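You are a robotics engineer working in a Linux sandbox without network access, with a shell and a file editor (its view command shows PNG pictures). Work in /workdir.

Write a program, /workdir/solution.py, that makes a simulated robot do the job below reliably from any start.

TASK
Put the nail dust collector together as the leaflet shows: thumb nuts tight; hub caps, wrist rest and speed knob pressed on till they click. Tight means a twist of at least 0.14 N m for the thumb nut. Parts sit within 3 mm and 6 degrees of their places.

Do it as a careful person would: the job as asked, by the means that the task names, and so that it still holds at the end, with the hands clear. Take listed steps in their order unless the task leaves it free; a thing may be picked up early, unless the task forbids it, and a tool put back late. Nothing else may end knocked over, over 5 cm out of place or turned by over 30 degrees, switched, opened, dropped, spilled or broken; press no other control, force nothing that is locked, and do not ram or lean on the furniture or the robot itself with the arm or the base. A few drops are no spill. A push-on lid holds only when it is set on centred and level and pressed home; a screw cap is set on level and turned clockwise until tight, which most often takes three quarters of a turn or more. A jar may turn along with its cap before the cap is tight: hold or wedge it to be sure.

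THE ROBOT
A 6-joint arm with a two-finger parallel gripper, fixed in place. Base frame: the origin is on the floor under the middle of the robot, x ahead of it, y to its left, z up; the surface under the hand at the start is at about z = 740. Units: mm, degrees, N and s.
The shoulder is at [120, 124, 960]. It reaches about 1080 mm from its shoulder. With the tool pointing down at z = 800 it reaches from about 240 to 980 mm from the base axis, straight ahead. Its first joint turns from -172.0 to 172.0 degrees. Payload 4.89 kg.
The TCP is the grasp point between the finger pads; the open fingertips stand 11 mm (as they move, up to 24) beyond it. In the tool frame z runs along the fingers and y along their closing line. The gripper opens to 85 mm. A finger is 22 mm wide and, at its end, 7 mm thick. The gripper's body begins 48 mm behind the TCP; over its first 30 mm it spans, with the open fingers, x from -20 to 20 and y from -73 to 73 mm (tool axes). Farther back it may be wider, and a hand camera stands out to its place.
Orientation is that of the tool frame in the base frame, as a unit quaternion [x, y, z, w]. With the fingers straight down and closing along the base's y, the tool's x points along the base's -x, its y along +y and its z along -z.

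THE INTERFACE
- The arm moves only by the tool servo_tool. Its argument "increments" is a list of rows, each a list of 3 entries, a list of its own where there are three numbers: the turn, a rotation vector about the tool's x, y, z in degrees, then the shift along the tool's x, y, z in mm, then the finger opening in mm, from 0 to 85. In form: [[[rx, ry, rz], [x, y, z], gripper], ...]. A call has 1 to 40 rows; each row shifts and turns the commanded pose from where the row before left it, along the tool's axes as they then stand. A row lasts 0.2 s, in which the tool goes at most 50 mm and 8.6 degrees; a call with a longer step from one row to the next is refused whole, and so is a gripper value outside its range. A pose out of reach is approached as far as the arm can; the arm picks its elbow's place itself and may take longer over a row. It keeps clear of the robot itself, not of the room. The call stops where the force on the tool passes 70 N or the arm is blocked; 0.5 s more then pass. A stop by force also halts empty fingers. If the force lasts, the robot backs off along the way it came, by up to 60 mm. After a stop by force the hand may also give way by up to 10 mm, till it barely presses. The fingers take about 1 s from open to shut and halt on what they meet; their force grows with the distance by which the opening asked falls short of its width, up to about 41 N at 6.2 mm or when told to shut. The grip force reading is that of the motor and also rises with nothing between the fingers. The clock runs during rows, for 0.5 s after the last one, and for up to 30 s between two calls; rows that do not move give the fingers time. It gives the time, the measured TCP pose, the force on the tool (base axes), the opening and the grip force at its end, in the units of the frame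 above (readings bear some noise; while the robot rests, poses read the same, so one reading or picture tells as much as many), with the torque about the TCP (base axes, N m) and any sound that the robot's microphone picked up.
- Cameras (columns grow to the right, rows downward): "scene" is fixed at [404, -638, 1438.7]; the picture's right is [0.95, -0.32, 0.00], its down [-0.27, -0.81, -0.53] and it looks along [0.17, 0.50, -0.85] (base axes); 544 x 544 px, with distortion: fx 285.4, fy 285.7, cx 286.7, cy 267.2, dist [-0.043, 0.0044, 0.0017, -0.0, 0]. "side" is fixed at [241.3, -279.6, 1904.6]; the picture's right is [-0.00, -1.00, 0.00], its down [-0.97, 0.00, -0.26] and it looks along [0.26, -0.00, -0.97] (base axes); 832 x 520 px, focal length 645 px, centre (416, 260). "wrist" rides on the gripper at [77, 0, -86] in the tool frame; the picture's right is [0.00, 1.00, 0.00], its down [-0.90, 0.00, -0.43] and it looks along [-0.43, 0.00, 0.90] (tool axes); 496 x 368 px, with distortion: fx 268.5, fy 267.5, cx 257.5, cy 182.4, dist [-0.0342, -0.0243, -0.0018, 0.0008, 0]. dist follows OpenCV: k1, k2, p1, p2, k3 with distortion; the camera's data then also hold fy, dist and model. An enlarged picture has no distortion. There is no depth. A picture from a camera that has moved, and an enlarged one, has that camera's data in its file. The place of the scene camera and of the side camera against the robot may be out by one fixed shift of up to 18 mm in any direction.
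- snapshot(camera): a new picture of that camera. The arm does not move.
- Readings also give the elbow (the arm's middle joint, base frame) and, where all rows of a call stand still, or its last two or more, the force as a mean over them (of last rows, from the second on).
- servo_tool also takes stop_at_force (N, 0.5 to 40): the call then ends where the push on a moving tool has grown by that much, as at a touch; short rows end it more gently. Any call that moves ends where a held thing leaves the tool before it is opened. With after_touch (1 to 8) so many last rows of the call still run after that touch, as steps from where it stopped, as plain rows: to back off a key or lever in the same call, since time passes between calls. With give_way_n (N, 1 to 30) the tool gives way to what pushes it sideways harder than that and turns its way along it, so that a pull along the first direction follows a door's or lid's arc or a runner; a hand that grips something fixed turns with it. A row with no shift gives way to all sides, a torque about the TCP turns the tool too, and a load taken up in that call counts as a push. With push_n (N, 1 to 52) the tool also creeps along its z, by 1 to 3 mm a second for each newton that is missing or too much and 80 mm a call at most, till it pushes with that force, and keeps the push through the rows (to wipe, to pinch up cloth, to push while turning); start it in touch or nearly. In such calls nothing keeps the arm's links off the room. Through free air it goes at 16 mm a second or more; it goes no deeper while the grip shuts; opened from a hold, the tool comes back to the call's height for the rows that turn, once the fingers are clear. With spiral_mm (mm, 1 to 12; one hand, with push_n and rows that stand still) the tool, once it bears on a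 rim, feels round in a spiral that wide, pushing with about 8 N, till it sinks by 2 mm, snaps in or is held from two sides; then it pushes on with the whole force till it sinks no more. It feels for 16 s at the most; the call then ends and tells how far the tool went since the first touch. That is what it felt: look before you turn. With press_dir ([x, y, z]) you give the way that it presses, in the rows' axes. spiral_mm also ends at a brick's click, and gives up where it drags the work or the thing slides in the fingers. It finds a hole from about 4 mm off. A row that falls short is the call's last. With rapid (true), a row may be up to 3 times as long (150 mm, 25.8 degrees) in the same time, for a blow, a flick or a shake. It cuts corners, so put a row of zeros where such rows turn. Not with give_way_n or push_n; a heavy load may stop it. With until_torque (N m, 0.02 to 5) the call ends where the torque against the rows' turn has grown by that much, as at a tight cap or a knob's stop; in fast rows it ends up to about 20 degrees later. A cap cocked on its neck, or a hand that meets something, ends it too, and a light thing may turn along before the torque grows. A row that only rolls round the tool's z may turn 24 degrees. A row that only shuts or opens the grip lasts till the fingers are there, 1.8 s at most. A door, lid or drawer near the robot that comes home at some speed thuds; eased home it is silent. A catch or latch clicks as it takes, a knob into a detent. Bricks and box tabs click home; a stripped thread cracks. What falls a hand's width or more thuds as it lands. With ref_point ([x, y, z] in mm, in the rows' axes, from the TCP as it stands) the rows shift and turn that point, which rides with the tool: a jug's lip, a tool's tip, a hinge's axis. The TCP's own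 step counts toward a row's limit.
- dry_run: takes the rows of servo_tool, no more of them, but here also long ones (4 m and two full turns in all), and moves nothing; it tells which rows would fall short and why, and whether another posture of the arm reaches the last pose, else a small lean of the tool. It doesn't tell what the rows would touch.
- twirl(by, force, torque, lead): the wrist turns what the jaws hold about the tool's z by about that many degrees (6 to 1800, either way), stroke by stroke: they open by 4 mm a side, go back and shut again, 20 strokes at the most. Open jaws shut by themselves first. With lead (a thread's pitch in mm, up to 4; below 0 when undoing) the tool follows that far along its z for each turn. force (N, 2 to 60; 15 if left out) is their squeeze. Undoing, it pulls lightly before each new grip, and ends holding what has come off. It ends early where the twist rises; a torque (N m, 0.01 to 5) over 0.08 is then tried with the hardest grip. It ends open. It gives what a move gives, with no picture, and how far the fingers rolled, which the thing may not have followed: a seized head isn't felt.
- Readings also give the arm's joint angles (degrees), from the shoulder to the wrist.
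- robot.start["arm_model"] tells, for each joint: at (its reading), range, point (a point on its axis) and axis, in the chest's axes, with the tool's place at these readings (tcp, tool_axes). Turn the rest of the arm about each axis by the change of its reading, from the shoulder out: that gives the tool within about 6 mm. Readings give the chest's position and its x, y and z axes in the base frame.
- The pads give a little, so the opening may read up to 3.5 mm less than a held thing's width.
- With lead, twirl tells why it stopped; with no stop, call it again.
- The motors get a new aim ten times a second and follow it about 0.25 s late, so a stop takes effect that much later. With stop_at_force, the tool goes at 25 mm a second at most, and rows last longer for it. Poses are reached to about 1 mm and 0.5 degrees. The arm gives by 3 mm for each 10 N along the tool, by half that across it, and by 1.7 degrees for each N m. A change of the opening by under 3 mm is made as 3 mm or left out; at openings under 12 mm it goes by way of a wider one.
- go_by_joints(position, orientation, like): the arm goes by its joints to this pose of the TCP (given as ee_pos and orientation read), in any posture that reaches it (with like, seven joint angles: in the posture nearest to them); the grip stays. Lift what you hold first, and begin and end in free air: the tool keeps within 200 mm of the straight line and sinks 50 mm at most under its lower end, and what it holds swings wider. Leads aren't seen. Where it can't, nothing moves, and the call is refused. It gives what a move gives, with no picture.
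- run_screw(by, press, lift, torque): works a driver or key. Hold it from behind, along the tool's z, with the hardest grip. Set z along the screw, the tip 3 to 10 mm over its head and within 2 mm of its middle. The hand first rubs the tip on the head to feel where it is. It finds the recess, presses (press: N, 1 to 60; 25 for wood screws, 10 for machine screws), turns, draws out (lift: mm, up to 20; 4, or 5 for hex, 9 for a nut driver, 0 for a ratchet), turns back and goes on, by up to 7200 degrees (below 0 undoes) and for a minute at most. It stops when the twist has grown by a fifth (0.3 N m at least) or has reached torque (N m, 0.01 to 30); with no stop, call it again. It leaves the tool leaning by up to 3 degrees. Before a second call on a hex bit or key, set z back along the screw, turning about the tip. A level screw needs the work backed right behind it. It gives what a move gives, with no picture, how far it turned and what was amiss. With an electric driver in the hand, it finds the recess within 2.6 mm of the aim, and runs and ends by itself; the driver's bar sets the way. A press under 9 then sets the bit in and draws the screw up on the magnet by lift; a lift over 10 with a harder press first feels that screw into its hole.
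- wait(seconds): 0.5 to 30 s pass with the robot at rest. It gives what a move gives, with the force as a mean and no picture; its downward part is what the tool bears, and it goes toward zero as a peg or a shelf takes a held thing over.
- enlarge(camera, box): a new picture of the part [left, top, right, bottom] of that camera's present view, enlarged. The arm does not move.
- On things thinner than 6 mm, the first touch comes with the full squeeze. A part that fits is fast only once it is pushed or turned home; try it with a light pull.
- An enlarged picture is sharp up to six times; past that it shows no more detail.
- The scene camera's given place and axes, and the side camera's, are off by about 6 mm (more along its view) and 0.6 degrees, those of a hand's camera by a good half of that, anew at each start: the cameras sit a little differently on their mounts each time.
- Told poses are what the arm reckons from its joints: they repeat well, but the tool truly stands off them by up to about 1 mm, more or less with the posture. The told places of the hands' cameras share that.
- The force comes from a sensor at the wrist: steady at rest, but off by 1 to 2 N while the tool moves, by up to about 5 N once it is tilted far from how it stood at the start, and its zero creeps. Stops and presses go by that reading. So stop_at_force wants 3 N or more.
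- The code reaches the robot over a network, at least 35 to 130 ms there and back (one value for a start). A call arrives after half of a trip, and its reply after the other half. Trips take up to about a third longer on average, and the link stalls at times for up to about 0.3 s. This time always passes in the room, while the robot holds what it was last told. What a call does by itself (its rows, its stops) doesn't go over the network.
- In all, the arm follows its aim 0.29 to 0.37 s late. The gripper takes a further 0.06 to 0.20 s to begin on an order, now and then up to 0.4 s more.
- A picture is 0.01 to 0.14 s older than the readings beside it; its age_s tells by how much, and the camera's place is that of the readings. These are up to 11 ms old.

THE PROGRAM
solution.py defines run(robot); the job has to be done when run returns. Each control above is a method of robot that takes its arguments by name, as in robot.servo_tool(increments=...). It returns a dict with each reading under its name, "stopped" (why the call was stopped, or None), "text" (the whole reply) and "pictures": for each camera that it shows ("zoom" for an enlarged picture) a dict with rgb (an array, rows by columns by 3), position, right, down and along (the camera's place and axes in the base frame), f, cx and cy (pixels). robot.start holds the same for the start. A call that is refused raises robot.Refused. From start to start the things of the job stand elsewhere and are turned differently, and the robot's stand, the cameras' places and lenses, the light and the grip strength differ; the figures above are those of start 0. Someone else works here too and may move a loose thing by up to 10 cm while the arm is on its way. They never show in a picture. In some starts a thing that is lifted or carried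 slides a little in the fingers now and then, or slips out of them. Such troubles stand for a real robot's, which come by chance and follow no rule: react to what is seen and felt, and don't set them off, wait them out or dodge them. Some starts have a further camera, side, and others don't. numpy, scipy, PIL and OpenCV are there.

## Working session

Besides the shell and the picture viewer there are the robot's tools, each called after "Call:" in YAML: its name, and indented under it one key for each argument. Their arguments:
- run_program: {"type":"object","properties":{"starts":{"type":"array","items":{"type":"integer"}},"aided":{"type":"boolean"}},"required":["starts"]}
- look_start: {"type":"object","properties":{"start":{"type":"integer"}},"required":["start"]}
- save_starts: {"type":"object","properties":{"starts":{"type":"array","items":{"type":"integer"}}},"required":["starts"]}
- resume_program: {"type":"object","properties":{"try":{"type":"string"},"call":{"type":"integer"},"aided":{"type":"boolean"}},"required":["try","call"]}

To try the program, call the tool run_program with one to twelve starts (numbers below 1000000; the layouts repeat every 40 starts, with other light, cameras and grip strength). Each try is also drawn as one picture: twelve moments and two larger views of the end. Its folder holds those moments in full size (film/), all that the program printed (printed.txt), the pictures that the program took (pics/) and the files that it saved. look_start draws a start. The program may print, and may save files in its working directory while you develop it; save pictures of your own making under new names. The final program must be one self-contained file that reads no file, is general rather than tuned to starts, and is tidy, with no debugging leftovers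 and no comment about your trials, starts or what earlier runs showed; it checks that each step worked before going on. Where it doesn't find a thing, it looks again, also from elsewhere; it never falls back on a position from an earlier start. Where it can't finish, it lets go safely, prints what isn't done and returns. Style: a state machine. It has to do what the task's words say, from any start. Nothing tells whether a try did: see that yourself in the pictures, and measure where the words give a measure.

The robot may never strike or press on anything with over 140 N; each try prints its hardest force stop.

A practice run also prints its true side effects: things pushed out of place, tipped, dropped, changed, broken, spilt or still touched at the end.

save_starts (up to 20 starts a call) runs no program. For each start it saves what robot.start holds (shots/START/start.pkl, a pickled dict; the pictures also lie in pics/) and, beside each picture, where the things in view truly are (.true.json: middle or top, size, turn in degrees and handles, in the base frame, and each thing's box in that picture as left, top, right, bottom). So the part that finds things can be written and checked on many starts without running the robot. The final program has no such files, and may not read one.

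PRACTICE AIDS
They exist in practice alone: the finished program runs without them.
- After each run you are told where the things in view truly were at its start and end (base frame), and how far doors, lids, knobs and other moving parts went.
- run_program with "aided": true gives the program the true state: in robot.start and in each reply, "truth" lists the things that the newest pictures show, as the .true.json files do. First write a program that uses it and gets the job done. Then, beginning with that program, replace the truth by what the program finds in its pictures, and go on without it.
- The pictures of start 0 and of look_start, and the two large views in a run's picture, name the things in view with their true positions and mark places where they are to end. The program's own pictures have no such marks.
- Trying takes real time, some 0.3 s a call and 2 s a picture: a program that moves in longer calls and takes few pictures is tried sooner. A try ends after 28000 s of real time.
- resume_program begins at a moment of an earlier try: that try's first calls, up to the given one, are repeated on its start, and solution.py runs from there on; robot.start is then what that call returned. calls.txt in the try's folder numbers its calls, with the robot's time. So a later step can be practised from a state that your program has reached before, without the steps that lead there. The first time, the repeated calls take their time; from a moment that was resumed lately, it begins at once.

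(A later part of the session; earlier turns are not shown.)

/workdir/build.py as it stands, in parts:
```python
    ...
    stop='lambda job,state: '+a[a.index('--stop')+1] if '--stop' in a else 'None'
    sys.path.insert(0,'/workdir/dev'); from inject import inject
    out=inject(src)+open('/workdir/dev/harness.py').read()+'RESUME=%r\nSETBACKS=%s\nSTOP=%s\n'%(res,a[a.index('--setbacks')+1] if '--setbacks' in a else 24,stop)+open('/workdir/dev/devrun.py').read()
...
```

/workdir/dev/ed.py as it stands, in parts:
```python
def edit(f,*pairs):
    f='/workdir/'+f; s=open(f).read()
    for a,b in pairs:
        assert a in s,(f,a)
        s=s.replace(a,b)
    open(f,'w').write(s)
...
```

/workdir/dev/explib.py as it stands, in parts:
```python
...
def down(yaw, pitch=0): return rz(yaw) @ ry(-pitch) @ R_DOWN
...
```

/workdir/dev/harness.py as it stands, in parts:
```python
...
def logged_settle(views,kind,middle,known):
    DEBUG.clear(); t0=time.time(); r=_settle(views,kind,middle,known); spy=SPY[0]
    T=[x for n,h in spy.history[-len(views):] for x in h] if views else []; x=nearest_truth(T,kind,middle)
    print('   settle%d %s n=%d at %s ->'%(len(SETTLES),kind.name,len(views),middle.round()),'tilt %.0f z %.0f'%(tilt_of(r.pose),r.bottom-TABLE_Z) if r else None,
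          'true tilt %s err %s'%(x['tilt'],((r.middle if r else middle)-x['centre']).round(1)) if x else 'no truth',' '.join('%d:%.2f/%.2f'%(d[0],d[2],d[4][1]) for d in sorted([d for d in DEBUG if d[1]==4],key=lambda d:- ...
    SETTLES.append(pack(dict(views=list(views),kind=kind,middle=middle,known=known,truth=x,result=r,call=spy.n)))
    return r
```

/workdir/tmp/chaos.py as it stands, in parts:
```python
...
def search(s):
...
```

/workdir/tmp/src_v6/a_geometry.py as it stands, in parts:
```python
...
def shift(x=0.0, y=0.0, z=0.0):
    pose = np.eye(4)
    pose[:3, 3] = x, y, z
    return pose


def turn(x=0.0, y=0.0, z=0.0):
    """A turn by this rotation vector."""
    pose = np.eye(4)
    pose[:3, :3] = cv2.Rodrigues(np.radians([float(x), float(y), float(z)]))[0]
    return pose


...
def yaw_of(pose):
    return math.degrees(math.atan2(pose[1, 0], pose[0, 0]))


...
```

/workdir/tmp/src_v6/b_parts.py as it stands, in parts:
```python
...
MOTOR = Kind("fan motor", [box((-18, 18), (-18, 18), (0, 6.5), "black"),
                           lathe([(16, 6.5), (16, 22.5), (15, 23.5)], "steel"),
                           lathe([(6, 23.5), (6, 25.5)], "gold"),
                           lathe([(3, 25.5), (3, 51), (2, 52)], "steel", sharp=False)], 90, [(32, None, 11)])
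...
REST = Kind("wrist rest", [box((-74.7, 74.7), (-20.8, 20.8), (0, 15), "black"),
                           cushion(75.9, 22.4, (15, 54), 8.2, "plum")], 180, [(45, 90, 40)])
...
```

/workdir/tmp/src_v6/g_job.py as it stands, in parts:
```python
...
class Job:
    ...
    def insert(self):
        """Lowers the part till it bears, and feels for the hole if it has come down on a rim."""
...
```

Call:
run_program:
  starts: [1,6,9,16,12,15,22,26,33,38]
  aided: true

```text
start 1: the program ran to its end; ended at 760 s after 282 calls; force stops 0; side effects: none; picture: runs/030_start1/film.png
truly, at the start (base frame, mm): dust collector base middle [647.0, -305.0, 794.0], turned -75.0 degrees; fan motor middle [402.0, -445.0, 766.0], turned -75.0 degrees; fan rotor middle [443.0, -575.0, 749.0], turned -55.0 degrees; fan motor middle [553.0, -505.0, 766.0], turned -36.0 degrees; fan rotor middle [504.0, -733.0, 749.0], turned -148.0 degrees; fan duct middle [701.0, -50.0, 781.0], turned 91.0 degrees; pleated filter middle [554.0, -5.0, 751.0], turned -85.0 degrees; grille middle [685.0, -619.0, 748.0], turned -87.0 degrees; hub cap middle [443.0, -238.0, 746.0], turned 103.0 degrees; hub cap middle [502.0, -360.0, 746.0], turned -63.0 degrees; thumb nut middle [785.0, -132.0, 746.0], turned -150.0 degrees; thumb nut middle [502.0, -310.0, 746.0], turned -25.0 degrees; thumb nut middle [595.0, -585.0, 746.0], turned -23.0 degrees; thumb nut middle [797.0, -568.0, 746.0], turned -101.0 degrees; wrist rest middle [415.0, -111.0, 767.0], turned 52.0 degrees; speed knob middle [434.0, -294.0, 748.0], turned 138.0 degrees
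truly, at the end (base frame, mm): dust collector base middle [647.0, -305.0, 794.0], turned -75.0 degrees; fan motor middle [402.0, -445.0, 766.0], turned -75.0 degrees; fan rotor middle [443.0, -575.0, 749.0], turned -55.0 degrees; fan motor middle [553.0, -505.0, 766.0], turned -36.0 degrees; fan rotor middle [504.0, -733.0, 749.0], turned -148.0 degrees; fan duct middle [673.0, -297.0, 793.0], turned 105.0 degrees; pleated filter middle [673.0, -297.0, 823.0], turned -75.0 degrees; grille middle [672.0, -297.0, 843.0], turned 105.0 degrees; hub cap middle [407.0, -244.0, 746.0], turned -177.0 degrees; hub cap middle [506.0, -359.0, 746.0], turned -65.0 degrees; thumb nut middle [785.0, -132.0, 746.0], turned -150.0 degrees; thumb nut middle [503.0, -311.0, 746.0], turned -26.0 degrees; thumb nut middle [595.0, -585.0, 746.0], turned -23.0 degrees; thumb nut middle [797.0, -568.0, 746.0], turned -101.0 degrees; wrist rest middle [581.0, -296.0, 801.0], turned 105.0 degrees; speed knob middle [421.0, -294.0, 748.0], turned 148.0 degrees
END #282 report left 0 setbacks 4

start 6: the program ran to its end; ended at 1016 s after 356 calls; force stops 0; side effects: none; picture: runs/030_start6/film.png
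truly, at the start (base frame, mm): dust collector base middle [696.0, -386.0, 794.0], turned -93.0 degrees; fan motor middle [498.0, -495.0, 766.0], turned 138.0 degrees; fan rotor middle [662.0, -565.0, 749.0], turned -90.0 degrees; fan motor middle [557.0, -350.0, 766.0], turned -60.0 degrees; fan rotor middle [593.0, -750.0, 749.0], turned 139.0 degrees; fan duct middle [833.0, -40.0, 781.0], turned -107.0 degrees; pleated filter middle [673.0, -95.0, 751.0], turned 75.0 degrees; grille middle [791.0, -698.0, 748.0], turned -92.0 degrees; hub cap middle [539.0, -261.0, 746.0], turned -94.0 degrees; hub cap middle [836.0, -454.0, 746.0], turned 129.0 degrees; thumb nut middle [828.0, -358.0, 746.0], turned -42.0 degrees; thumb nut middle [501.0, -386.0, 746.0], turned 114.0 degrees; thumb nut middle [840.0, -181.0, 746.0], turned 140.0 degrees; thumb nut middle [524.0, -590.0, 746.0], turned -112.0 degrees; wrist rest middle [536.0, -75.0, 767.0], turned 94.0 degrees; speed knob middle [579.0, -579.0, 748.0], turned 70.0 degrees
truly, at the end (base frame, mm): dust collector base middle [696.0, -386.0, 794.0], turned -93.0 degrees; fan motor middle [498.0, -495.0, 766.0], turned 138.0 degrees; fan rotor middle [662.0, -565.0, 749.0], turned -90.0 degrees; fan motor middle [550.0, -353.0, 766.0], turned -60.0 degrees; fan rotor middle [593.0, -750.0, 749.0], turned 139.0 degrees; fan duct middle [723.0, -387.0, 793.0], turned -93.0 degrees; pleated filter middle [723.0, -387.0, 823.0], turned 87.0 degrees; grille middle [722.0, -387.0, 843.0], turned 87.0 degrees; hub cap middle [539.0, -261.0, 746.0], turned -94.0 degrees; hub cap middle [836.0, -454.0, 746.0], turned 129.0 degrees; thumb nut middle [828.0, -358.0, 746.0], turned -42.0 degrees; thumb nut middle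 [501.0, -386.0, 746.0], turned 114.0 degrees; thumb nut middle [844.0, -157.0, 746.0], turned 138.0 degrees; thumb nut middle [524.0, -590.0, 746.0], turned -112.0 degrees; wrist rest middle [637.0, -358.0, 801.0], turned -93.0 degrees; speed knob middle [579.0, -579.0, 748.0], turned 70.0 degrees
END #356 report left 0 setbacks 6

start 9: the program ran to its end; ended at 975 s after 360 calls; force stops 0; side effects: none; picture: runs/030_start9/film.png
truly, at the start (base frame, mm): dust collector base middle [682.0, -284.0, 794.0], turned -88.0 degrees; fan motor middle [562.0, -10.0, 766.0], turned 164.0 degrees; fan rotor middle [659.0, -506.0, 749.0], turned -62.0 degrees; fan motor middle [871.0, -302.0, 766.0], turned 14.0 degrees; fan rotor middle [654.0, -682.0, 749.0], turned -26.0 degrees; fan duct middle [851.0, 64.0, 781.0], turned 160.0 degrees; pleated filter middle [664.0, 22.0, 751.0], turned -90.0 degrees; grille middle [872.0, -633.0, 748.0], turned 55.0 degrees; hub cap middle [556.0, -122.0, 746.0], turned 43.0 degrees; hub cap middle [483.0, -290.0, 746.0], turned -155.0 degrees; thumb nut middle [862.0, -437.0, 746.0], turned -151.0 degrees; thumb nut middle [756.0, -111.0, 746.0], turned 81.0 degrees; thumb nut middle [813.0, -115.0, 746.0], turned 82.0 degrees; thumb nut middle [871.0, -236.0, 746.0], turned -143.0 degrees; wrist rest middle [492.0, -91.0, 767.0], turned -88.0 degrees; speed knob middle [526.0, -296.0, 748.0], turned -95.0 degrees
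truly, at the end (base frame, mm): dust collector base middle [682.0, -284.0, 794.0], turned -88.0 degrees; fan motor middle [562.0, -10.0, 766.0], turned 164.0 degrees; fan rotor middle [659.0, -506.0, 749.0], turned -62.0 degrees; fan motor middle [871.0, -302.0, 766.0], turned 14.0 degrees; fan rotor middle [654.0, -682.0, 749.0], turned -26.0 degrees; fan duct middle [709.0, -283.0, 793.0], turned 92.0 degrees; pleated filter middle [709.0, -283.0, 823.0], turned -88.0 degrees; grille middle [708.0, -284.0, 843.0], turned -88.0 degrees; hub cap middle [556.0, -120.0, 746.0], turned 43.0 degrees; hub cap middle [483.0, -290.0, 746.0], turned -155.0 degrees; thumb nut middle [862.0, -437.0, 746.0], turned -151.0 degrees; thumb nut middle [756.0, -111.0, 746.0], turned 81.0 degrees; thumb nut middle [813.0, -115.0, 746.0], turned 82.0 degrees; thumb nut middle [871.0, -236.0, 746.0], turned -143.0 degrees; wrist rest middle [621.0, -261.0, 801.0], turned -88.0 degrees; speed knob middle [523.0, -301.0, 748.0], turned -94.0 degrees
END #360 report left 0 setbacks 6

start 16: the program ran to its end; ended at 1176 s after 356 calls; force stops 0; side effects: none; picture: runs/030_start16/film.png
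truly, at the start (base frame, mm): dust collector base middle [740.0, -392.0, 794.0], turned -95.0 degrees; fan motor middle [518.0, -364.0, 766.0], turned 147.0 degrees; fan rotor middle [536.0, -611.0, 749.0], turned -85.0 degrees; fan motor middle [576.0, -200.0, 766.0], turned -124.0 degrees; fan rotor middle [582.0, -755.0, 749.0], turned 165.0 degrees; fan duct middle [782.0, -85.0, 781.0], turned -90.0 degrees; pleated filter middle [641.0, -39.0, 751.0], turned 111.0 degrees; grille middle [745.0, -726.0, 748.0], turned 82.0 degrees; hub cap middle [805.0, -214.0, 746.0], turned 69.0 degrees; hub cap middle [570.0, -284.0, 746.0], turned 134.0 degrees; thumb nut middle [870.0, -193.0, 746.0], turned 5.0 degrees; thumb nut middle [867.0, -442.0, 746.0], turned 17.0 degrees; thumb nut middle [604.0, -552.0, 746.0], turned -4.0 degrees; thumb nut middle [599.0, -409.0, 746.0], turned -135.0 degrees; wrist rest middle [500.0, -36.0, 767.0], turned -113.0 degrees; speed knob middle [523.0, -518.0, 748.0], turned 15.0 degrees
truly, at the end (base frame, mm): dust collector base middle [741.0, -392.0, 794.0], turned -95.0 degrees; fan motor middle [516.0, -365.0, 766.0], turned 145.0 degrees; fan rotor middle [536.0, -611.0, 749.0], turned -85.0 degrees; fan motor middle [576.0, -200.0, 766.0], turned -124.0 degrees; fan rotor middle [582.0, -755.0, 749.0], turned 165.0 degrees; fan duct middle [767.0, -394.0, 793.0], turned -95.0 degrees; pleated filter middle [584.0, -320.0, 752.0], turned 88.0 degrees; grille middle [745.0, -726.0, 748.0], turned 82.0 degrees; hub cap middle [805.0, -209.0, 746.0], turned 69.0 degrees; hub cap middle [570.0, -284.0, 746.0], turned 134.0 degrees; thumb nut middle [870.0, -193.0, 746.0], turned 5.0 degrees; thumb nut middle [867.0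, -442.0, 746.0], turned 17.0 degrees; thumb nut middle [604.0, -552.0, 746.0], turned -4.0 degrees; thumb nut middle [593.0, -410.0, 747.0], turned -138.0 degrees; wrist rest middle [500.0, -36.0, 767.0], turned -113.0 degrees; speed knob middle [523.0, -518.0, 748.0], turned 15.0 degrees
END #356 recover left 3 setbacks 5

start 12: the program ran to its end; ended at 965 s after 321 calls; force stops 0; side effects: none; picture: runs/030_start12/film.png
truly, at the start (base frame, mm): dust collector base middle [618.0, -242.0, 794.0], turned -76.0 degrees; fan motor middle [397.0, -432.0, 766.0], turned 164.0 degrees; fan rotor middle [457.0, -577.0, 749.0], turned -101.0 degrees; fan motor middle [421.0, -259.0, 766.0], turned 86.0 degrees; fan rotor middle [490.0, -470.0, 749.0], turned -163.0 degrees; fan duct middle [756.0, 78.0, 781.0], turned 110.0 degrees; pleated filter middle [549.0, 22.0, 751.0], turned -71.0 degrees; grille middle [748.0, -573.0, 748.0], turned -92.0 degrees; hub cap middle [370.0, -66.0, 746.0], turned 166.0 degrees; hub cap middle [625.0, -449.0, 746.0], turned -159.0 degrees; thumb nut middle [791.0, -79.0, 746.0], turned -18.0 degrees; thumb nut middle [687.0, -411.0, 746.0], turned -87.0 degrees; thumb nut middle [472.0, -180.0, 746.0], turned 57.0 degrees; thumb nut middle [471.0, -394.0, 746.0], turned 8.0 degrees; wrist rest middle [429.0, -18.0, 767.0], turned -87.0 degrees; speed knob middle [542.0, -659.0, 748.0], turned -168.0 degrees
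truly, at the end (base frame, mm): dust collector base middle [618.0, -242.0, 794.0], turned -76.0 degrees; fan motor middle [397.0, -432.0, 766.0], turned 164.0 degrees; fan rotor middle [457.0, -577.0, 749.0], turned -101.0 degrees; fan motor middle [421.0, -259.0, 766.0], turned 86.0 degrees; fan rotor middle [490.0, -470.0, 749.0], turned -163.0 degrees; fan duct middle [644.0, -235.0, 793.0], turned 104.0 degrees; pleated filter middle [644.0, -234.0, 823.0], turned -76.0 degrees; grille middle [645.0, -236.0, 843.0], turned -76.0 degrees; hub cap middle [370.0, -66.0, 746.0], turned 166.0 degrees; hub cap middle [625.0, -449.0, 746.0], turned -159.0 degrees; thumb nut middle [791.0, -79.0, 746.0], turned -18.0 degrees; thumb nut middle [687.0, -411.0, 746.0], turned -87.0 degrees; thumb nut middle [472.0, -180.0, 746.0], turned 57.0 degrees; thumb nut middle [471.0, -394.0, 746.0], turned 8.0 degrees; wrist rest middle [563.0, -233.0, 812.0], turned -76.0 degrees; speed knob middle [542.0, -659.0, 748.0], turned -168.0 degrees
END #321 search left 1 setbacks 8

start 15: the program ran to its end; ended at 900 s after 302 calls; force stops 0; side effects: none; picture: runs/030_start15/film.png
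truly, at the start (base frame, mm): dust collector base middle [670.0, -323.0, 794.0], turned -180.0 degrees; fan motor middle [563.0, -178.0, 766.0], turned -43.0 degrees; fan rotor middle [621.0, -511.0, 749.0], turned -88.0 degrees; fan motor middle [528.0, -460.0, 766.0], turned -27.0 degrees; fan rotor middle [475.0, -621.0, 749.0], turned 94.0 degrees; fan duct middle [718.0, -44.0, 781.0], turned -93.0 degrees; pleated filter middle [602.0, -45.0, 751.0], turned -90.0 degrees; grille middle [749.0, -570.0, 748.0], turned -97.0 degrees; hub cap middle [459.0, -440.0, 746.0], turned 164.0 degrees; hub cap middle [481.0, -305.0, 746.0], turned 28.0 degrees; thumb nut middle [836.0, -73.0, 746.0], turned 0.0 degrees; thumb nut middle [827.0, -365.0, 746.0], turned -171.0 degrees; thumb nut middle [827.0, -123.0, 746.0], turned 151.0 degrees; thumb nut middle [482.0, -251.0, 746.0], turned 82.0 degrees; wrist rest middle [496.0, -22.0, 767.0], turned -102.0 degrees; speed knob middle [471.0, -544.0, 748.0], turned 148.0 degrees
truly, at the end (base frame, mm): dust collector base middle [670.0, -323.0, 794.0], turned 180.0 degrees; fan motor middle [561.0, -173.0, 766.0], turned -43.0 degrees; fan rotor middle [624.0, -541.0, 749.0], turned -88.0 degrees; fan motor middle [528.0, -460.0, 766.0], turned -27.0 degrees; fan rotor middle [475.0, -621.0, 749.0], turned 94.0 degrees; fan duct middle [670.0, -349.0, 793.0], turned 0.0 degrees; pleated filter middle [670.0, -350.0, 823.0], turned 180.0 degrees; grille middle [669.0, -349.0, 843.0], turned 180.0 degrees; hub cap middle [459.0, -440.0, 746.0], turned 164.0 degrees; hub cap middle [481.0, -305.0, 746.0], turned 28.0 degrees; thumb nut middle [836.0, -73.0, 746.0], turned 0.0 degrees; thumb nut middle [827.0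, -365.0, 746.0], turned -171.0 degrees; thumb nut middle [827.0, -123.0, 746.0], turned 151.0 degrees; thumb nut middle [482.0, -251.0, 746.0], turned 82.0 degrees; wrist rest middle [695.0, -262.0, 801.0], turned -180.0 degrees; speed knob middle [471.0, -544.0, 748.0], turned 148.0 degrees
END #302 report left 0 setbacks 4

start 22: the program ran to its end; ended at 933 s after 324 calls; force stops 0; side effects: none; picture: runs/030_start22/film.png
truly, at the start (base frame, mm): dust collector base middle [604.0, -407.0, 794.0], turned -89.0 degrees; fan motor middle [412.0, -463.0, 766.0], turned 93.0 degrees; fan rotor middle [569.0, -621.0, 749.0], turned -76.0 degrees; fan motor middle [424.0, -582.0, 766.0], turned 46.0 degrees; fan rotor middle [438.0, -753.0, 749.0], turned -34.0 degrees; fan duct middle [703.0, -111.0, 781.0], turned -92.0 degrees; pleated filter middle [549.0, -136.0, 751.0], turned -88.0 degrees; grille middle [687.0, -700.0, 748.0], turned -90.0 degrees; hub cap middle [586.0, -747.0, 746.0], turned -103.0 degrees; hub cap middle [389.0, -199.0, 746.0], turned 157.0 degrees; thumb nut middle [744.0, -521.0, 746.0], turned 105.0 degrees; thumb nut middle [781.0, -703.0, 746.0], turned 70.0 degrees; thumb nut middle [784.0, -568.0, 746.0], turned -166.0 degrees; thumb nut middle [424.0, -639.0, 746.0], turned 145.0 degrees; wrist rest middle [455.0, -61.0, 767.0], turned 87.0 degrees; speed knob middle [425.0, -345.0, 748.0], turned -67.0 degrees
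truly, at the end (base frame, mm): dust collector base middle [602.0, -407.0, 794.0], turned -89.0 degrees; fan motor middle [412.0, -463.0, 766.0], turned 93.0 degrees; fan rotor middle [569.0, -621.0, 749.0], turned -76.0 degrees; fan motor middle [424.0, -582.0, 766.0], turned 46.0 degrees; fan rotor middle [438.0, -753.0, 749.0], turned -34.0 degrees; fan duct middle [629.0, -407.0, 793.0], turned -89.0 degrees; pleated filter middle [628.0, -406.0, 823.0], turned -88.0 degrees; grille middle [628.0, -406.0, 843.0], turned -89.0 degrees; hub cap middle [586.0, -747.0, 746.0], turned -103.0 degrees; hub cap middle [389.0, -199.0, 746.0], turned 157.0 degrees; thumb nut middle [744.0, -521.0, 746.0], turned 105.0 degrees; thumb nut middle [781.0, -703.0, 746.0], turned 70.0 degrees; thumb nut middle [784.0, -568.0, 746.0], turned -166.0 degrees; thumb nut middle [424.0, -639.0, 746.0], turned 145.0 degrees; wrist rest middle [541.0, -383.0, 801.0], turned 91.0 degrees; speed knob middle [373.0, -340.0, 748.0], turned -40.0 degrees
END #324 report left 0 setbacks 5

start 26: the program ran to its end; ended at 1171 s after 399 calls; force stops 0; side effects: none; picture: runs/030_start26/film.png
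truly, at the start (base frame, mm): dust collector base middle [705.0, -310.0, 794.0], turned -86.0 degrees; fan motor middle [504.0, -490.0, 766.0], turned 15.0 degrees; fan rotor middle [748.0, -681.0, 749.0], turned -52.0 degrees; fan motor middle [521.0, -270.0, 766.0], turned 33.0 degrees; fan rotor middle [623.0, -637.0, 749.0], turned 134.0 degrees; fan duct middle [819.0, -33.0, 781.0], turned -75.0 degrees; pleated filter middle [669.0, -37.0, 751.0], turned -84.0 degrees; grille middle [895.0, -645.0, 748.0], turned -81.0 degrees; hub cap middle [582.0, -277.0, 746.0], turned -52.0 degrees; hub cap middle [897.0, -305.0, 746.0], turned -4.0 degrees; thumb nut middle [840.0, -246.0, 746.0], turned 19.0 degrees; thumb nut middle [764.0, -491.0, 746.0], turned -61.0 degrees; thumb nut middle [577.0, -390.0, 746.0], turned -10.0 degrees; thumb nut middle [841.0, -383.0, 746.0], turned 86.0 degrees; wrist rest middle [528.0, -1.0, 767.0], turned 60.0 degrees; speed knob middle [506.0, -145.0, 748.0], turned 136.0 degrees
truly, at the end (base frame, mm): dust collector base middle [703.0, -308.0, 794.0], turned -88.0 degrees; fan motor middle [504.0, -490.0, 766.0], turned 15.0 degrees; fan rotor middle [748.0, -681.0, 749.0], turned -52.0 degrees; fan motor middle [517.0, -270.0, 766.0], turned 34.0 degrees; fan rotor middle [623.0, -637.0, 749.0], turned 134.0 degrees; fan duct middle [730.0, -307.0, 793.0], turned -87.0 degrees; pleated filter middle [730.0, -307.0, 823.0], turned -87.0 degrees; grille middle [730.0, -306.0, 843.0], turned 92.0 degrees; hub cap middle [589.0, -276.0, 746.0], turned -49.0 degrees; hub cap middle [897.0, -305.0, 746.0], turned -4.0 degrees; thumb nut middle [840.0, -246.0, 746.0], turned 19.0 degrees; thumb nut middle [764.0, -491.0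, 746.0], turned -61.0 degrees; thumb nut middle [577.0, -390.0, 746.0], turned -10.0 degrees; thumb nut middle [841.0, -383.0, 746.0], turned 86.0 degrees; wrist rest middle [587.0, -124.0, 816.0], turned 14.0 degrees; speed knob middle [506.0, -145.0, 748.0], turned 136.0 degrees
END #399 recover left 1 setbacks 5

start 33: the program ran to its end; ended at 819 s after 282 calls; force stops 0; side effects: none; picture: runs/030_start33/film.png
truly, at the start (base frame, mm): dust collector base middle [510.0, -386.0, 794.0], turned -90.0 degrees; fan motor middle [499.0, -183.0, 766.0], turned -48.0 degrees; fan rotor middle [493.0, -604.0, 749.0], turned -91.0 degrees; fan motor middle [363.0, -518.0, 766.0], turned 43.0 degrees; fan rotor middle [437.0, -739.0, 749.0], turned 36.0 degrees; fan duct middle [731.0, -37.0, 781.0], turned 6.0 degrees; pleated filter middle [510.0, -22.0, 751.0], turned -77.0 degrees; grille middle [628.0, -652.0, 748.0], turned -88.0 degrees; hub cap middle [613.0, -225.0, 746.0], turned 119.0 degrees; hub cap middle [448.0, -207.0, 746.0], turned 178.0 degrees; thumb nut middle [728.0, -600.0, 746.0], turned -18.0 degrees; thumb nut middle [729.0, -173.0, 746.0], turned -60.0 degrees; thumb nut middle [647.0, -299.0, 746.0], turned -17.0 degrees; thumb nut middle [532.0, -743.0, 746.0], turned 50.0 degrees; wrist rest middle [402.0, -79.0, 767.0], turned -89.0 degrees; speed knob middle [365.0, -613.0, 748.0], turned 0.0 degrees
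truly, at the end (base frame, mm): dust collector base middle [509.0, -384.0, 794.0], turned -88.0 degrees; fan motor middle [499.0, -183.0, 766.0], turned -48.0 degrees; fan rotor middle [493.0, -604.0, 749.0], turned -91.0 degrees; fan motor middle [363.0, -518.0, 766.0], turned 43.0 degrees; fan rotor middle [437.0, -739.0, 749.0], turned 36.0 degrees; fan duct middle [537.0, -384.0, 793.0], turned -88.0 degrees; pleated filter middle [536.0, -384.0, 823.0], turned -88.0 degrees; grille middle [536.0, -383.0, 843.0], turned -88.0 degrees; hub cap middle [613.0, -225.0, 746.0], turned 119.0 degrees; hub cap middle [448.0, -207.0, 746.0], turned 178.0 degrees; thumb nut middle [728.0, -600.0, 746.0], turned -18.0 degrees; thumb nut middle [739.0, -166.0, 746.0], turned -76.0 degrees; thumb nut middle [647.0, -299.0, 746.0], turned -17.0 degrees; thumb nut middle [532.0, -743.0, 746.0], turned 50.0 degrees; wrist rest middle [448.0, -361.0, 801.0], turned -88.0 degrees; speed knob middle [365.0, -613.0, 748.0], turned 0.0 degrees
END #282 report left 0 setbacks 5

start 38: the program ran to its end; ended at 695 s after 254 calls; force stops 0; side effects: none; picture: runs/030_start38/film.png
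truly, at the start (base frame, mm): dust collector base middle [605.0, -471.0, 794.0], turned -92.0 degrees; fan motor middle [736.0, -447.0, 766.0], turned -27.0 degrees; fan rotor middle [451.0, -545.0, 749.0], turned 165.0 degrees; fan motor middle [398.0, -434.0, 766.0], turned 98.0 degrees; fan rotor middle [517.0, -766.0, 749.0], turned 154.0 degrees; fan duct middle [723.0, -209.0, 781.0], turned 76.0 degrees; pleated filter middle [551.0, -158.0, 751.0], turned -92.0 degrees; grille middle [680.0, -816.0, 748.0], turned 110.0 degrees; hub cap middle [472.0, -465.0, 746.0], turned 125.0 degrees; hub cap middle [408.0, -664.0, 746.0], turned 100.0 degrees; thumb nut middle [794.0, -617.0, 746.0], turned 81.0 degrees; thumb nut middle [824.0, -723.0, 746.0], turned 149.0 degrees; thumb nut middle [789.0, -367.0, 746.0], turned 2.0 degrees; thumb nut middle [729.0, -508.0, 746.0], turned -69.0 degrees; wrist rest middle [430.0, -184.0, 767.0], turned -112.0 degrees; speed knob middle [464.0, -302.0, 748.0], turned -122.0 degrees
truly, at the end (base frame, mm): dust collector base middle [605.0, -471.0, 794.0], turned -92.0 degrees; fan motor middle [736.0, -447.0, 766.0], turned -27.0 degrees; fan rotor middle [451.0, -545.0, 749.0], turned 165.0 degrees; fan motor middle [398.0, -434.0, 766.0], turned 98.0 degrees; fan rotor middle [517.0, -766.0, 749.0], turned 154.0 degrees; fan duct middle [632.0, -472.0, 793.0], turned 88.0 degrees; pleated filter middle [633.0, -471.0, 823.0], turned -92.0 degrees; grille middle [632.0, -473.0, 843.0], turned 89.0 degrees; hub cap middle [472.0, -465.0, 746.0], turned 125.0 degrees; hub cap middle [408.0, -664.0, 746.0], turned 100.0 degrees; thumb nut middle [794.0, -617.0, 746.0], turned 81.0 degrees; thumb nut middle [824.0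, -723.0, 746.0], turned 149.0 degrees; thumb nut middle [789.0, -367.0, 746.0], turned 2.0 degrees; thumb nut middle [729.0, -508.0, 746.0], turned -69.0 degrees; wrist rest middle [545.0, -444.0, 801.0], turned -91.0 degrees; speed knob middle [463.0, -301.0, 748.0], turned -124.0 degrees
END #254 report left 0 setbacks 4
```

```bash
cd /workdir; for d in runs/030_start*; do echo "== ${d#runs/}"; grep -E "^CHAOS|settle|^[a-z_]+:|limit|ABORT" $d/log.txt | sed -E -e 's/ n=[0-9]+ at \[[^]]*\]//' -e 's/ err \[[^]]*\].*//' -e 's/^ +settle[0-9]+ /s:/' -e 's/(fan|wrist|the) //g' -e 's/true tilt/tt/' | tr '\n' ';' | cut -c1-1100; echo; done
```

```text
== 030_start1
CHAOS late duct;carry: dropped;s:duct -> tilt 14 z -0 tt 14;CHAOS late filter;carry: dropped;CHAOS late grille;carry: dropped;s:grille -> tilt 30 z -1 tt 30;s:grille -> tilt 0 z 0 tt 0;CHAOS late rest;carry: dropped;s:rest -> tilt 91 z 1 tt 91;s:rest -> tilt 0 z 0 tt 0;

== 030_start12
CHAOS late duct;carry: dropped;s:duct -> tilt 12 z 0 tt 12;CHAOS late filter;carry: dropped;s:filter -> tilt 23 z 66 tt 23;CHAOS late grille;carry: dropped;s:grille -> tilt 0 z 102 tt 4;CHAOS late rest;carry: dropped;s:rest -> tilt 16 z 41 tt 15;pick: fingers met something on their way to rest;s:rest -> tilt 16 z 42 tt 15;pick: fingers met something on their way to rest;s:rest -> tilt 16 z 41 tt 15;pick: fingers met something on their way to rest;s:rest -> tilt 16 z 41 tt 14;pick: fingers met something on their way to rest;DEV ABORT;

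== 030_start15
CHAOS late duct;carry: dropped;s:duct -> tilt 11 z 11 tt 11;CHAOS late filter;carry: dropped;s:filter -> tilt 25 z -1 tt 25;CHAOS late grille;carry: dropped;s:grille -> tilt 11 z -2 tt 12;CHAOS late rest;carry: dropped;s:rest -> None tt 31;s:rest -> None tt 31;s:rest -> tilt 32 z 0 tt 31;s:rest -> tilt 0 z 0 tt 0;

== 030_start16
CHAOS late duct;carry: dropped;s:duct -> tilt 0 z 12 tt 0;CHAOS late filter;carry: dropped;s:filter -> None tt 178;s:filter -> None tt 178;s:filter -> None tt 178;s:filter -> None tt 178;search: filter isn't to be seen;s:filter -> None tt 178;s:filter -> None tt 178;s:filter -> None tt 178;s:filter -> None tt 178;s:filter -> None tt 178;search: filter isn't to be seen;s:filter -> None tt 178;s:filter -> None tt 178;s:filter -> None tt 178;s:filter -> None tt 178;s:filter -> None tt 178;search: filter isn't to be seen;DEV ABORT;

== 030_start22
CHAOS late duct;carry: dropped;s:duct -> tilt 5 z 11 tt 5;CHAOS late filter;carry: dropped;s:filter -> tilt 28 z 59 tt 27;CHAOS late grille;carry: dropped;s:grille -> tilt 4 z 94 tt 5;CHAOS late rest;carry: dropped;s:rest -> tilt 91 z -0 tt 90;set_down: rest slipped out of fingers;s:rest -> tilt 90 z -0 tt 90;s:rest -> tilt 0 z 0 tt 0;

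== 030_start26
CHAOS late duct;carry: dropped;s:duct -> tilt 5 z 12 tt 5;CHAOS late filter;carry: dropped;s:filter -> tilt 30 z 58 tt 30;s:filter -> tilt 0 z 0 tt 0;s:grille -> tilt 0 z 0 tt 0;CHAOS late grille;carry: dropped;s:grille -> tilt 4 z 94 tt 4;CHAOS late rest;carry: dropped;s:rest -> tilt 147 z 4 tt 145;s:rest -> None tt 90;s:rest -> None tt 90;s:rest -> None tt 90;s:rest -> None tt 90;s:rest -> None tt 90;search: rest isn't to be seen;DEV ABORT;

== 030_start33
CHAOS late duct;carry: dropped;s:duct -> tilt 0 z 0 tt 0;pick: fingers didn't close on filter;s:filter -> tilt 0 z 0 tt 0;CHAOS late filter;carry: dropped;s:filter -> tilt 7 z 95 tt 7;CHAOS late grille;carry: dropped;s:grille -> tilt 4 z 94 tt 4;CHAOS late rest;carry: dropped;s:rest -> tilt 0 z 46 tt 0;

== 030_start38
CHAOS late duct;carry: dropped;CHAOS late filter;carry: dropped;s:filter -> tilt 19 z -0 tt 19;CHAOS late grille;carry: dropped;s:grille -> tilt 0 z 107 tt 0;CHAOS late rest;carry: dropped;s:rest -> tilt 88 z 1 tt 88;s:rest -> tilt 0 z 0 tt 0;

== 030_start6
CHAOS late duct;carry: dropped;s:duct -> tilt 0 z 16 tt 3;CHAOS late filter;carry: dropped;s:filter -> tilt 0 z 7 tt 4;pick: filter doesn't sit well in fingers;s:filter -> tilt 0 z 7 tt 4;CHAOS late grille;carry: dropped;s:grille -> tilt 8 z -0 tt 7;CHAOS late rest;carry: dropped;s:rest -> tilt 8 z 9 tt 37;pick: fingers didn't close on rest;s:rest -> tilt 40 z -0 tt 43;s:rest -> tilt 0 z 0 tt 0;

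== 030_start9
CHAOS late duct;carry: dropped;s:duct -> tilt 0 z 16 tt 3;lift: filter slipped out of fingers;s:filter -> tilt 0 z 0 tt 0;CHAOS late filter;carry: dropped;s:filter -> tilt 0 z 0 tt 0;carry: filter slipped out of fingers;s:filter -> tilt 0 z 0 tt 0;CHAOS late grille;carry: dropped;s:grille -> tilt 10 z 91 tt 10;CHAOS late rest;carry: dropped;s:rest -> tilt 90 z 0 tt 90;s:rest -> tilt 0 z 0 tt 0;
```

```bash
cd /workdir && cat src/d_search.py | sed -n 95,242p; awk '/CHAOS late wrist/{f=1} f' runs/030_start12/log.txt | grep -E "settle|grasp|servo|pick" | cut -c1-190 | head -14;  awk '/CHAOS late wrist/{f=1} f' runs/030_start26/log.txt | grep -E "settle|grasp|servo|pick" | cut -c1-190 | head -8; grep settle runs/030_start16/log.txt | cut -c1-170 | sed -n 2,4p;  grep "settle.*rest" runs/030_start15/log.txt runs/030_start6/log.txt | cut -c1-200
```

```text
        first, last = (-60, 60) if kind is LEAFLET else (0, period)
        step = max(6, round(kind.height / 10))
        best, yaws = np.zeros(self.grid.shape[:2], np.float32), np.zeros(self.grid.shape[:2])
        for yaw in np.arange(first, last, np.clip(500 / kind.radius, 3, 22.5)):
            if lying.bottom < TABLE_Z + 1:
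                around = self.mean(ring, ["table"] * len(ring), yaw, step)
            else:
                around = 1 - self.mean(ring, [max(colours, key=list(colours).count)] * len(ring), yaw, step)
            score = self.mean(inside, colours, yaw, step) * (0.25 + 0.75 * around)
            yaws[score > best] = yaw
            best = np.maximum(best, score)
        found = []
        while len(found) < count and best.max() > 0.2:
            row, column = np.unravel_index(best.argmax(), best.shape)
            found.append((best[row, column], flat(*self.grid[row, column], 0, yaws[row, column]) @ lying.pose))
            best[norm(self.grid - self.grid[row, column], axis=2) < np.clip(0.8 * kind.radius, 16, 60)] = 0
        return found


class Block:
    """The colours of a kind of thing in a block of space, as far as the known things don't account for them.

    The colour "known" is the one that the known things and the table should show.
    """

    ALIKE = {"white": ("white", "steel"), "steel": ("steel", "black"), "black": ("black", "hole", "steel"), "known": ()}

    def __init__(self, views, known, kind, low, high, cell):
        self.kind, self.low, self.cell = kind, np.asarray(low, float), cell
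        self.grid = np.stack(np.meshgrid(*(np.arange(a, b, cell) for a, b in zip(low, high)), indexing="ij"), axis=-1)
        cells, self.colours = self.grid.reshape(-1, 3), [*sorted(set(kind.filling[1])), "known"]
        shares, weights = np.full((2, len(self.colours), len(cells)), [[[0.15]], [[1.0]]], np.float32)
        stand = [thing for thing in known if thing.kind in (LEAFLET, BEHIND_LEAFLET)]
        for view in views:
            depth, behind = view.render(known)
            depth[cover(view, [*view.hiding, *stand], 3)[::2, ::2] > 0] = 0
            pixels = view.project(cells)
            seen = np.flatnonzero(view.shows(pixels))
            x, y = pixels[seen].round().astype(int).T
            free = norm(cells[seen] - view.pose[:3, 3], axis=1) < depth[y // 2, x // 2] + cell
            rows, columns = np.ogrid[:view.size[1], :view.size[0]]
            expected = sum((behind == colour)[rows // 2, columns // 2] * share for colour, share in view.shares.items())
            for share, weight, colour in zip(shares, weights, self.colours):
                telling = free & ~ndimage.binary_dilation(np.isin(behind, self.ALIKE.get(colour, colour)))[y // 2, x // 2]
                found = expected if colour == "known" else view.shares[colour] * (1 - 0.5 * expected)
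                share[seen] += telling * found[y, x]
                weight[seen] += telling
        self.shares = (shares / weights).reshape(-1, *self.grid.shape[:3])
        floor = self.grid[:, :, 0]
        heights = TABLE_Z - cast([thing for thing in known if thing not in stand], floor.mean((0, 1)) + 1e5 * UP,
                                 floor.reshape(-1, 3) * (1, 1, 0) + TABLE_Z * UP)[0]
        self.roof = ndimage.maximum_filter(heights.reshape(floor.shape[:2]) + 3, 1 + 2 * math.ceil(kind.radius / cell))

    def rule_out(self, place):
        self.shares[:, norm(self.grid - place, axis=3) < 0.6 * self.kind.radius + 12] = 0

    def index(self, points):
        """The cells of the points, and whether they are in the block."""
        cells = ((points - self.low) / self.cell).round().astype(int)
        within = np.clip(cells, 0, np.array(self.grid.shape[:3]) - 1)
        return tuple(np.moveaxis(within, -1, 0)), (cells == within).all(-1)

    def mean(self, points, colour, turns, places):
        """For each turn and place: the mean share of the colour at the points, with the points turned and set there."""
        cells, within = self.index(points @ turns.transpose(0, 2, 1) + places[:, None])
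        return (self.shares[self.colours.index(colour)][cells] * within).mean(1)

    def guess(self, tilt):
        """The likeliest pose in which the thing is tipped by about this angle, and its score; by random search."""
        kind, random = self.kind, np.random.default_rng(0)
        lying = turn(x=tilt) @ shift(z=-kind.height / 2)
        lifted = shift(z=TABLE_Z + 100)
        inside, colours, ring = pattern(Thing(kind, lifted @ lying), 0)
        groups = {colour: inside[colours == colour] - lifted[:3, 3] for colour in sorted(set(colours))}
        weights = unit(np.array([len(points) ** 0.3 for points in groups.values()])) ** 2
        mass = np.prod([ndimage.uniform_filter(self.shares[self.colours.index(colour)], round(0.7 * kind.radius / self.cell))
                        .clip(0) ** weight for colour, weight in zip(groups, weights)], axis=0)
        mass = (mass * (self.grid[..., 2] < self.roof[..., None] + max(kind.height / 2, kind.radius))).ravel()
        odds = np.maximum(mass.astype(float) - 0.3 * mass.max(), 1e-9) ** 4
        steps = np.column_stack([self.grid.reshape(-1, 3)[random.choice(len(mass), 6000, p=odds / odds.sum())],
                                 random.normal(0, 12, (6000, 2)), random.uniform(-180, 180, 6000)])
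        for share in (1, 0.7, 0.5, 0.35, 0.25, 0.15, 0.1, 0):
            turns = (Rotation.from_rotvec(steps[:, 3:] * (0, 0, 1), degrees=True)
                     * Rotation.from_rotvec(steps[:, 3:] * (1, 1, 0), degrees=True)).as_matrix()
            lowest = (turns[:, 2] @ apply(lying, kind.corners).T).min(1)
            steps[:, 2] = np.clip(steps[:, 2] + lowest, TABLE_Z, self.roof[self.index(steps[:, :3])[0][:2]]) - lowest
            score = (np.prod([self.mean(points, colour, turns, steps[:, :3]) ** weight
                              for (colour, points), weight in zip(groups.items(), weights)], axis=0)
                     * (0.25 + self.mean(ring - lifted[:3, 3], "known", turns, steps[:, :3]))
                     * (1 - 0.1 * (norm(steps[:, 3:5], axis=1) / 45) ** 2))
            best = np.argsort(-score)[:50]
            pose = shift(*steps[best[0], :3])
            pose[:3, :3] = turns[best[0]]
            noise = random.normal(0, share, (2000, 6)) * np.repeat([0.12 * kind.radius + self.cell, 10], 3)
            steps = np.repeat(steps[best], 40, axis=0) + noise * (np.arange(2000) % 40 > 0)[:, None]
        return score.max(), Thing(kind, pose @ lying)


def tilts(kind):
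    """The ways in which a kind of thing may lie: upright, on its side and, unless it has a shaft, upside down."""
    return (0, 90) if kind is MOTOR else (0, 90, 180)


def settle(views, kind, middle, known):
    """Fits a thing that may lie in any way about this place; None if there is none."""
    half = norm(kind.high - kind.low) / 2 + 10
    block = Block(views, known, kind, np.maximum(middle - half, (-1e4, -1e4, TABLE_Z)), middle + half, half / 30)

    def refine(pose, play, swing):
        spread = (play, play, play, swing, swing, 26 if kind is ROTOR else min(swing, kind.period))
        thing, quality = fit(views, Thing(kind, pose), known, spread, pose @ shift(z=kind.height / 2))
        support = min(thing.bottom - TABLE_Z, *(min(other.distance(thing.skin).min(),
                                                    max(0, thing.distance(other.skin).min())) for other in known))
        colour = likeness(views, thing, known)[0]
        merit = (quality - 0.25) * shown(views, thing, known) * colour ** 0.5 / (1 + (support / 8) ** 2)
        if kind.is_large:
            merit *= colour ** 2 * (0.7 if tilt_of(thing.pose) > 60 else 1)
        return merit, quality > 0.42 and colour > 0.3 and abs(support) < 12 and not is_taken(thing, known), thing

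    def trials(tilt):
        """Poses to begin with. Colours tell little of a small thing's turn, or of a large one's height and tilt."""
        guess = block.guess(tilt)[1]
        middle = apply(guess.pose, 3 * UP) if kind is MOTOR else guess.middle  # a motor shows best by its black foot
        lying = shift(*-middle) @ guess.pose
        if not kind.is_large:
            return [flat(*middle, yaw) @ lying for yaw in range(0, 360, 45 if tilt == 90 else 360)]
        level = turn(z=yaw_of(lying)) @ turn(x=tilt) @ shift(z=-kind.height / 2)
        poses = [shift(*middle - drop * UP) @ pose for pose in (lying, level)
                 for drop in ((0, 15) if tilt else range(-10, 41, 10))]
        return [pose for pose in poses if Thing(kind, pose).bottom > TABLE_Z - 8]

    found = []
    for tilt in tilts(kind):
        rough = sorted((refine(pose, 2 + half / 20, 10 if kind.is_large else 20) for pose in trials(tilt)),
                       key=lambda entry: -entry[0])
        found += [refine(refine(thing.pose, 2 + half / 40, 6 if kind.is_large else 12)[2].pose, 1.5, 4)
                  for _, _, thing in rough[:2]]
    _, is_there, best = max(found, key=lambda entry: entry[0])
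    if is_there and not best.is_on_table:
        for axis, sign, lift in itertools.product(np.eye(3)[:2], (1, -1), (5, -5) if kind.is_large else (0,)):
            pose = shift(*best.middle + lift * UP) @ turn(*best.pose[:3, :3] @ axis * 8 * sign) @ shift(*-best.middle)
            found.append(refine(refine(pose @ best.pose, 4, 6)[2].pose, 1.5, 4))
        _, is_there, best = max(found, key=lambda entry: entry[0])
    if best.is_upright:
        best.pose = flat(*best.middle[:2], TABLE_Z if best.is_on_table else best.place[2], yaw_of(best.pose))
    return best if is_there else None


   settle3 wrist rest n=6 at [ 563. -237.  813.] -> tilt 16 z 41 true tilt 15 err [-0.   0.7  0.9] 15:0.93/0.96 15:0.93/0.96 15:0.93/0.96 70s
#225 pick wrist rest t=634 real=1136  
   grasp lean 45 width 45 open 51 flaw -0.3 hand lean 47
   #226 servo_tool {'stop_at_force': 6} z=867.7 F=[-1.0, -0.7, 1.8] T=[0.08, -0.14, 0.02] gap=50.7 stop=row 37: TOUCH {}
pick: the fingers met something on their way to the wrist rest
   settle4 wrist rest n=6 at [ 562. -233.  816.] -> tilt 16 z 42 true tilt 15 err [ 0.1 -0.2  1.5] 16:0.85/0.96 16:0.85/0.96 16:0.85/0.96 109s
#256 pick wrist rest t=742 real=1309  
   grasp lean 0 width 45 open 51 flaw -3.2 hand lean 16
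   #257 servo_tool {'stop_at_force': 6} z=865.9 F=[-0.5, -1.2, 3.3] T=[0.11, -0.08, -0.02] gap=50.7 stop=row 40: TOUCH {}
pick: the fingers met something on their way to the wrist rest
   settle5 wrist rest n=6 at [ 562. -233.  818.] -> tilt 16 z 41 true tilt 15 err [ 0.1 -0.2  0.9] 15:0.87/0.96 15:0.87/0.96 15:0.87/0.96 40s
#287 pick wrist rest t=849 real=1404  
   grasp lean 0 width 45 open 51 flaw -3.3 hand lean 16
   #288 servo_tool {'stop_at_force': 6} z=866.0 F=[-1.1, -0.7, 2.9] T=[0.09, -0.1, 0.01] gap=50.7 stop=row 40: TOUCH {}
   settle5 wrist rest n=6 at [ 564. -241.  779.] -> tilt 147 z 4 true tilt 145 err [-1.3 -0.3  0.2] 147:0.74/0.91 147:0.74/0.91 147:0.74/0.91 88s
#296 pick wrist rest t=845 real=1282  
   grasp lean 150 width 45 open 51 flaw 7.9 hand lean 43
   #297 servo_tool {'stop_at_force': 6} z=806.2 F=[0.5, -0.7, -1.6] T=[-0.03, 0.16, -0.16] gap=51.1 stop= {}
   #298 servo_tool {'stop_at_force': 6} z=792.8 F=[0.8, 0.1, -1.5] T=[-0.08, 0.17, -0.12] gap=51.1 stop= {}
   #302 servo_tool {'stop_at_force': 4} z=829.5 F=[2.8, 0.3, -2.7] T=[-0.09, 0.52, -0.08] gap=45.4 stop=row 12: TOUCH {'h': 39.9}
   settle6 wrist rest n=6 at [ 559. -117.  832.] -> None true tilt 90 err [-28.    7.1  15.7] 97:0.09/0.37 170:0.09/0.21 11:0.05/0.41 24s
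   settle7 wrist rest n=6 at [ 590. -127.  850.] -> None true tilt 90 err [ 2.5 -3.3 34.5] 91:0.06/0.33 97:0.06/0.36 175:0.09/0.28 16s
   settle1 filter n=6 at [ 650. -321.  794.] -> None true tilt 178 err [66.3 -0.8 42.5] 1:0.53/0.41 2:0.46/0.39 170:0.16/0.06 65s
   settle2 filter n=6 at [ 602. -316.  780.] -> None true tilt 178 err [18.5  4.3 28.3] 89:0.26/0.27 178:0.34/0.12 179:0.30/0.11 87s
   settle3 filter n=6 at [ 526. -274.  832.] -> None true tilt 178 err [-57.9  46.   79.8] 1:0.27/0.23 1:0.26/0.23 178:0.27/0.12 73s
runs/030_start15/log.txt:   settle3 wrist rest n=6 at [ 638. -193.  767.] -> None true tilt 31 err [ -0.2   0.3 -11. ] 7:0.38/0.97 7:0.37/0.97 72:0.36/0.91 64s
runs/030_start15/log.txt:   settle4 wrist rest n=6 at [ 637. -200.  787.] -> None true tilt 31 err [-1.3 -6.7  8.9] 9:0.41/0.97 10:0.40/0.97 68:0.40/0.91 52s
runs/030_start15/log.txt:   settle5 wrist rest n=6 at [ 647. -219.  849.] -> tilt 32 z 0 true tilt 31 err [-0.4  0.1 -0.8] 32:0.86/0.97 32:0.81/0.97 33:0.79/0.97 72s
runs/030_start15/log.txt:   settle6 wrist rest n=6 at [ 640. -119.  767.] -> tilt 0 z 0 true tilt 0 err [-0.3 -0.1  0. ] 0:0.89/0.97 0:0.89/0.97 92:0.38/0.68 62s
runs/030_start6/log.txt:   settle4 wrist rest n=6 at [ 561. -289.  767.] -> tilt 8 z 9 true tilt 37 err [-2.3 -0.4  2. ] 7:0.46/0.88 7:0.44/0.88 8:0.44/0.88 78s
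runs/030_start6/log.txt:   settle5 wrist rest n=6 at [ 563. -294.  767.] -> tilt 40 z -0 true tilt 43 err [ 0.3  0.1 -1.2] 39:0.66/0.90 37:0.60/0.90 17:0.45/0.92 96s
runs/030_start6/log.txt:   settle6 wrist rest n=6 at [ 641. -180.  767.] -> tilt 0 z 0 true tilt 0 err [-0.4  0.2  0. ] 1:0.86/0.97 1:0.86/0.97 71:0.40/0.75 24s
```

```bash
cd /workdir && python - <<'E'
import sys; sys.path.insert(0,'/workdir/dev')
from ed import *
edit('src/d_search.py',
('''        """The likeliest pose in which the thing is tipped by about this angle, and its score; by random search."""''',
 '''        """The likeliest pose in which the thing is tipped about so, and its score; by random search."""'''),
("lying = turn(x=tilt) @ shift(z=-kind.height / 2)\n        lifted","lying = turn(*tilt) @ shift(z=-kind.height / 2)\n        lifted"),
('''    """The ways in which a kind of thing may lie: upright, on its side and, unless it has a shaft, upside down."""
    return (0, 90) if kind is MOTOR else (0, 90, 180)
''','''    """The ways in which a kind of thing may lie, as turns about its x and y axes."""
    if kind is REST:
        return [(0, 0), (45, 0), (90, 0), (135, 0), (180, 0), (0, 90)]
    return [(0, 0), (90, 0)] if kind is MOTOR else [(0, 0), (90, 0), (180, 0)]
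'''),
("45 if tilt == 90 else 360","45 if 90 in tilt else 360"),
("level = turn(z=yaw_of(lying)) @ turn(x=tilt) @ shift(z=-kind.height / 2)","level = turn(z=yaw_of(lying)) @ turn(*tilt) @ shift(z=-kind.height / 2)"),
("for drop in ((0, 15) if tilt else range(-10, 41, 10))]","for drop in ((0, 15) if any(tilt) else range(-10, 41, 10))]"))
E
grep -n "def turn" -A4 src/a_geometry.py; python build.py dev; cat dev/t_settle.py | cut -c1-220
```

```text
32:def turn(x=0.0, y=0.0, z=0.0):
33-    """A turn by this rotation vector."""
34-    pose = np.eye(4)
35-    pose[:3, :3] = cv2.Rodrigues(np.radians([float(x), float(y), float(z)]))[0]
36-    return pose
built 2069 lines
"""t_settle.py RUN... : all logged settles that had the part near"""
exec(open('/workdir/dev/lib.py').read())
def jobs():
    for a in sys.argv[1:]:
        if '/' in a: r,i=a.split('/'); yield a,pickle.load(open(rundir(r)+'/settles.pkl','rb'))[int(i)]; continue
        for d in sorted(glob.glob('/workdir/runs/%03d_*'%int(a))):
            seen=[]
            for f in sorted(glob.glob(d+'/drop*.pkl')):
                x=pickle.load(open(f,'rb'))
                if x['zoom'] and (x['truth']['tilt'] or x['truth']['foot_top_z'][0]>741): yield (f[-12:-4],dict(views=x['zoom'],kind=x['kind'],middle=np.add(x['truth']['centre'],(2.,-2,2)),scene=x['scene'],truth=x['truth
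            for f in glob.glob(d+'/settles.pkl'):
                for i,x in enumerate(pickle.load(open(f,'rb'))):
                    t=x['truth']
                    if t and norm(x['middle']-t['centre'])<30 and (t['name'],tuple(t['centre'])) not in seen: seen.append((t['name'],tuple(t['centre']))); yield ('%s:%s/%d'%(a,d.split('start')[1],i),x)
def work(j):
    f=unpack(j[1],{}); DEBUG.clear(); x=f['truth']
    if 'scene' in f: sc=Scene(); vars(sc).update(f['scene']); f['known']=sc.things()
    t=settle(f['views'],f['kind'],f['middle'],f['known']); D=sorted([d for d in DEBUG if d[1]==4],key=lambda d:-d[4][0])
    ok=t and abs(tilt_of(t.pose)-x['tilt'])<7 and norm(t.middle-x['centre'])<3.5
    rival=next((d for d in D[1:] if D[0][-1].pose[:3,2]@d[-1].pose[:3,2]<.8),None)
    return '%s %s %s t%d: '%('ok ' if ok else 'BAD',j[0],f['kind'].name.split()[-1],x['tilt'])+'t%.0f e%.0f q%.2f c%.2f s%.0f'%(D[0][0],norm(D[0][-1].middle-x['centre']),D[0][2],D[0][4][1],D[0][3])+(' rival %.2f'%(rival[
for o in multiprocessing.Pool(2).imap(work,jobs()): print(o,flush=True)
```

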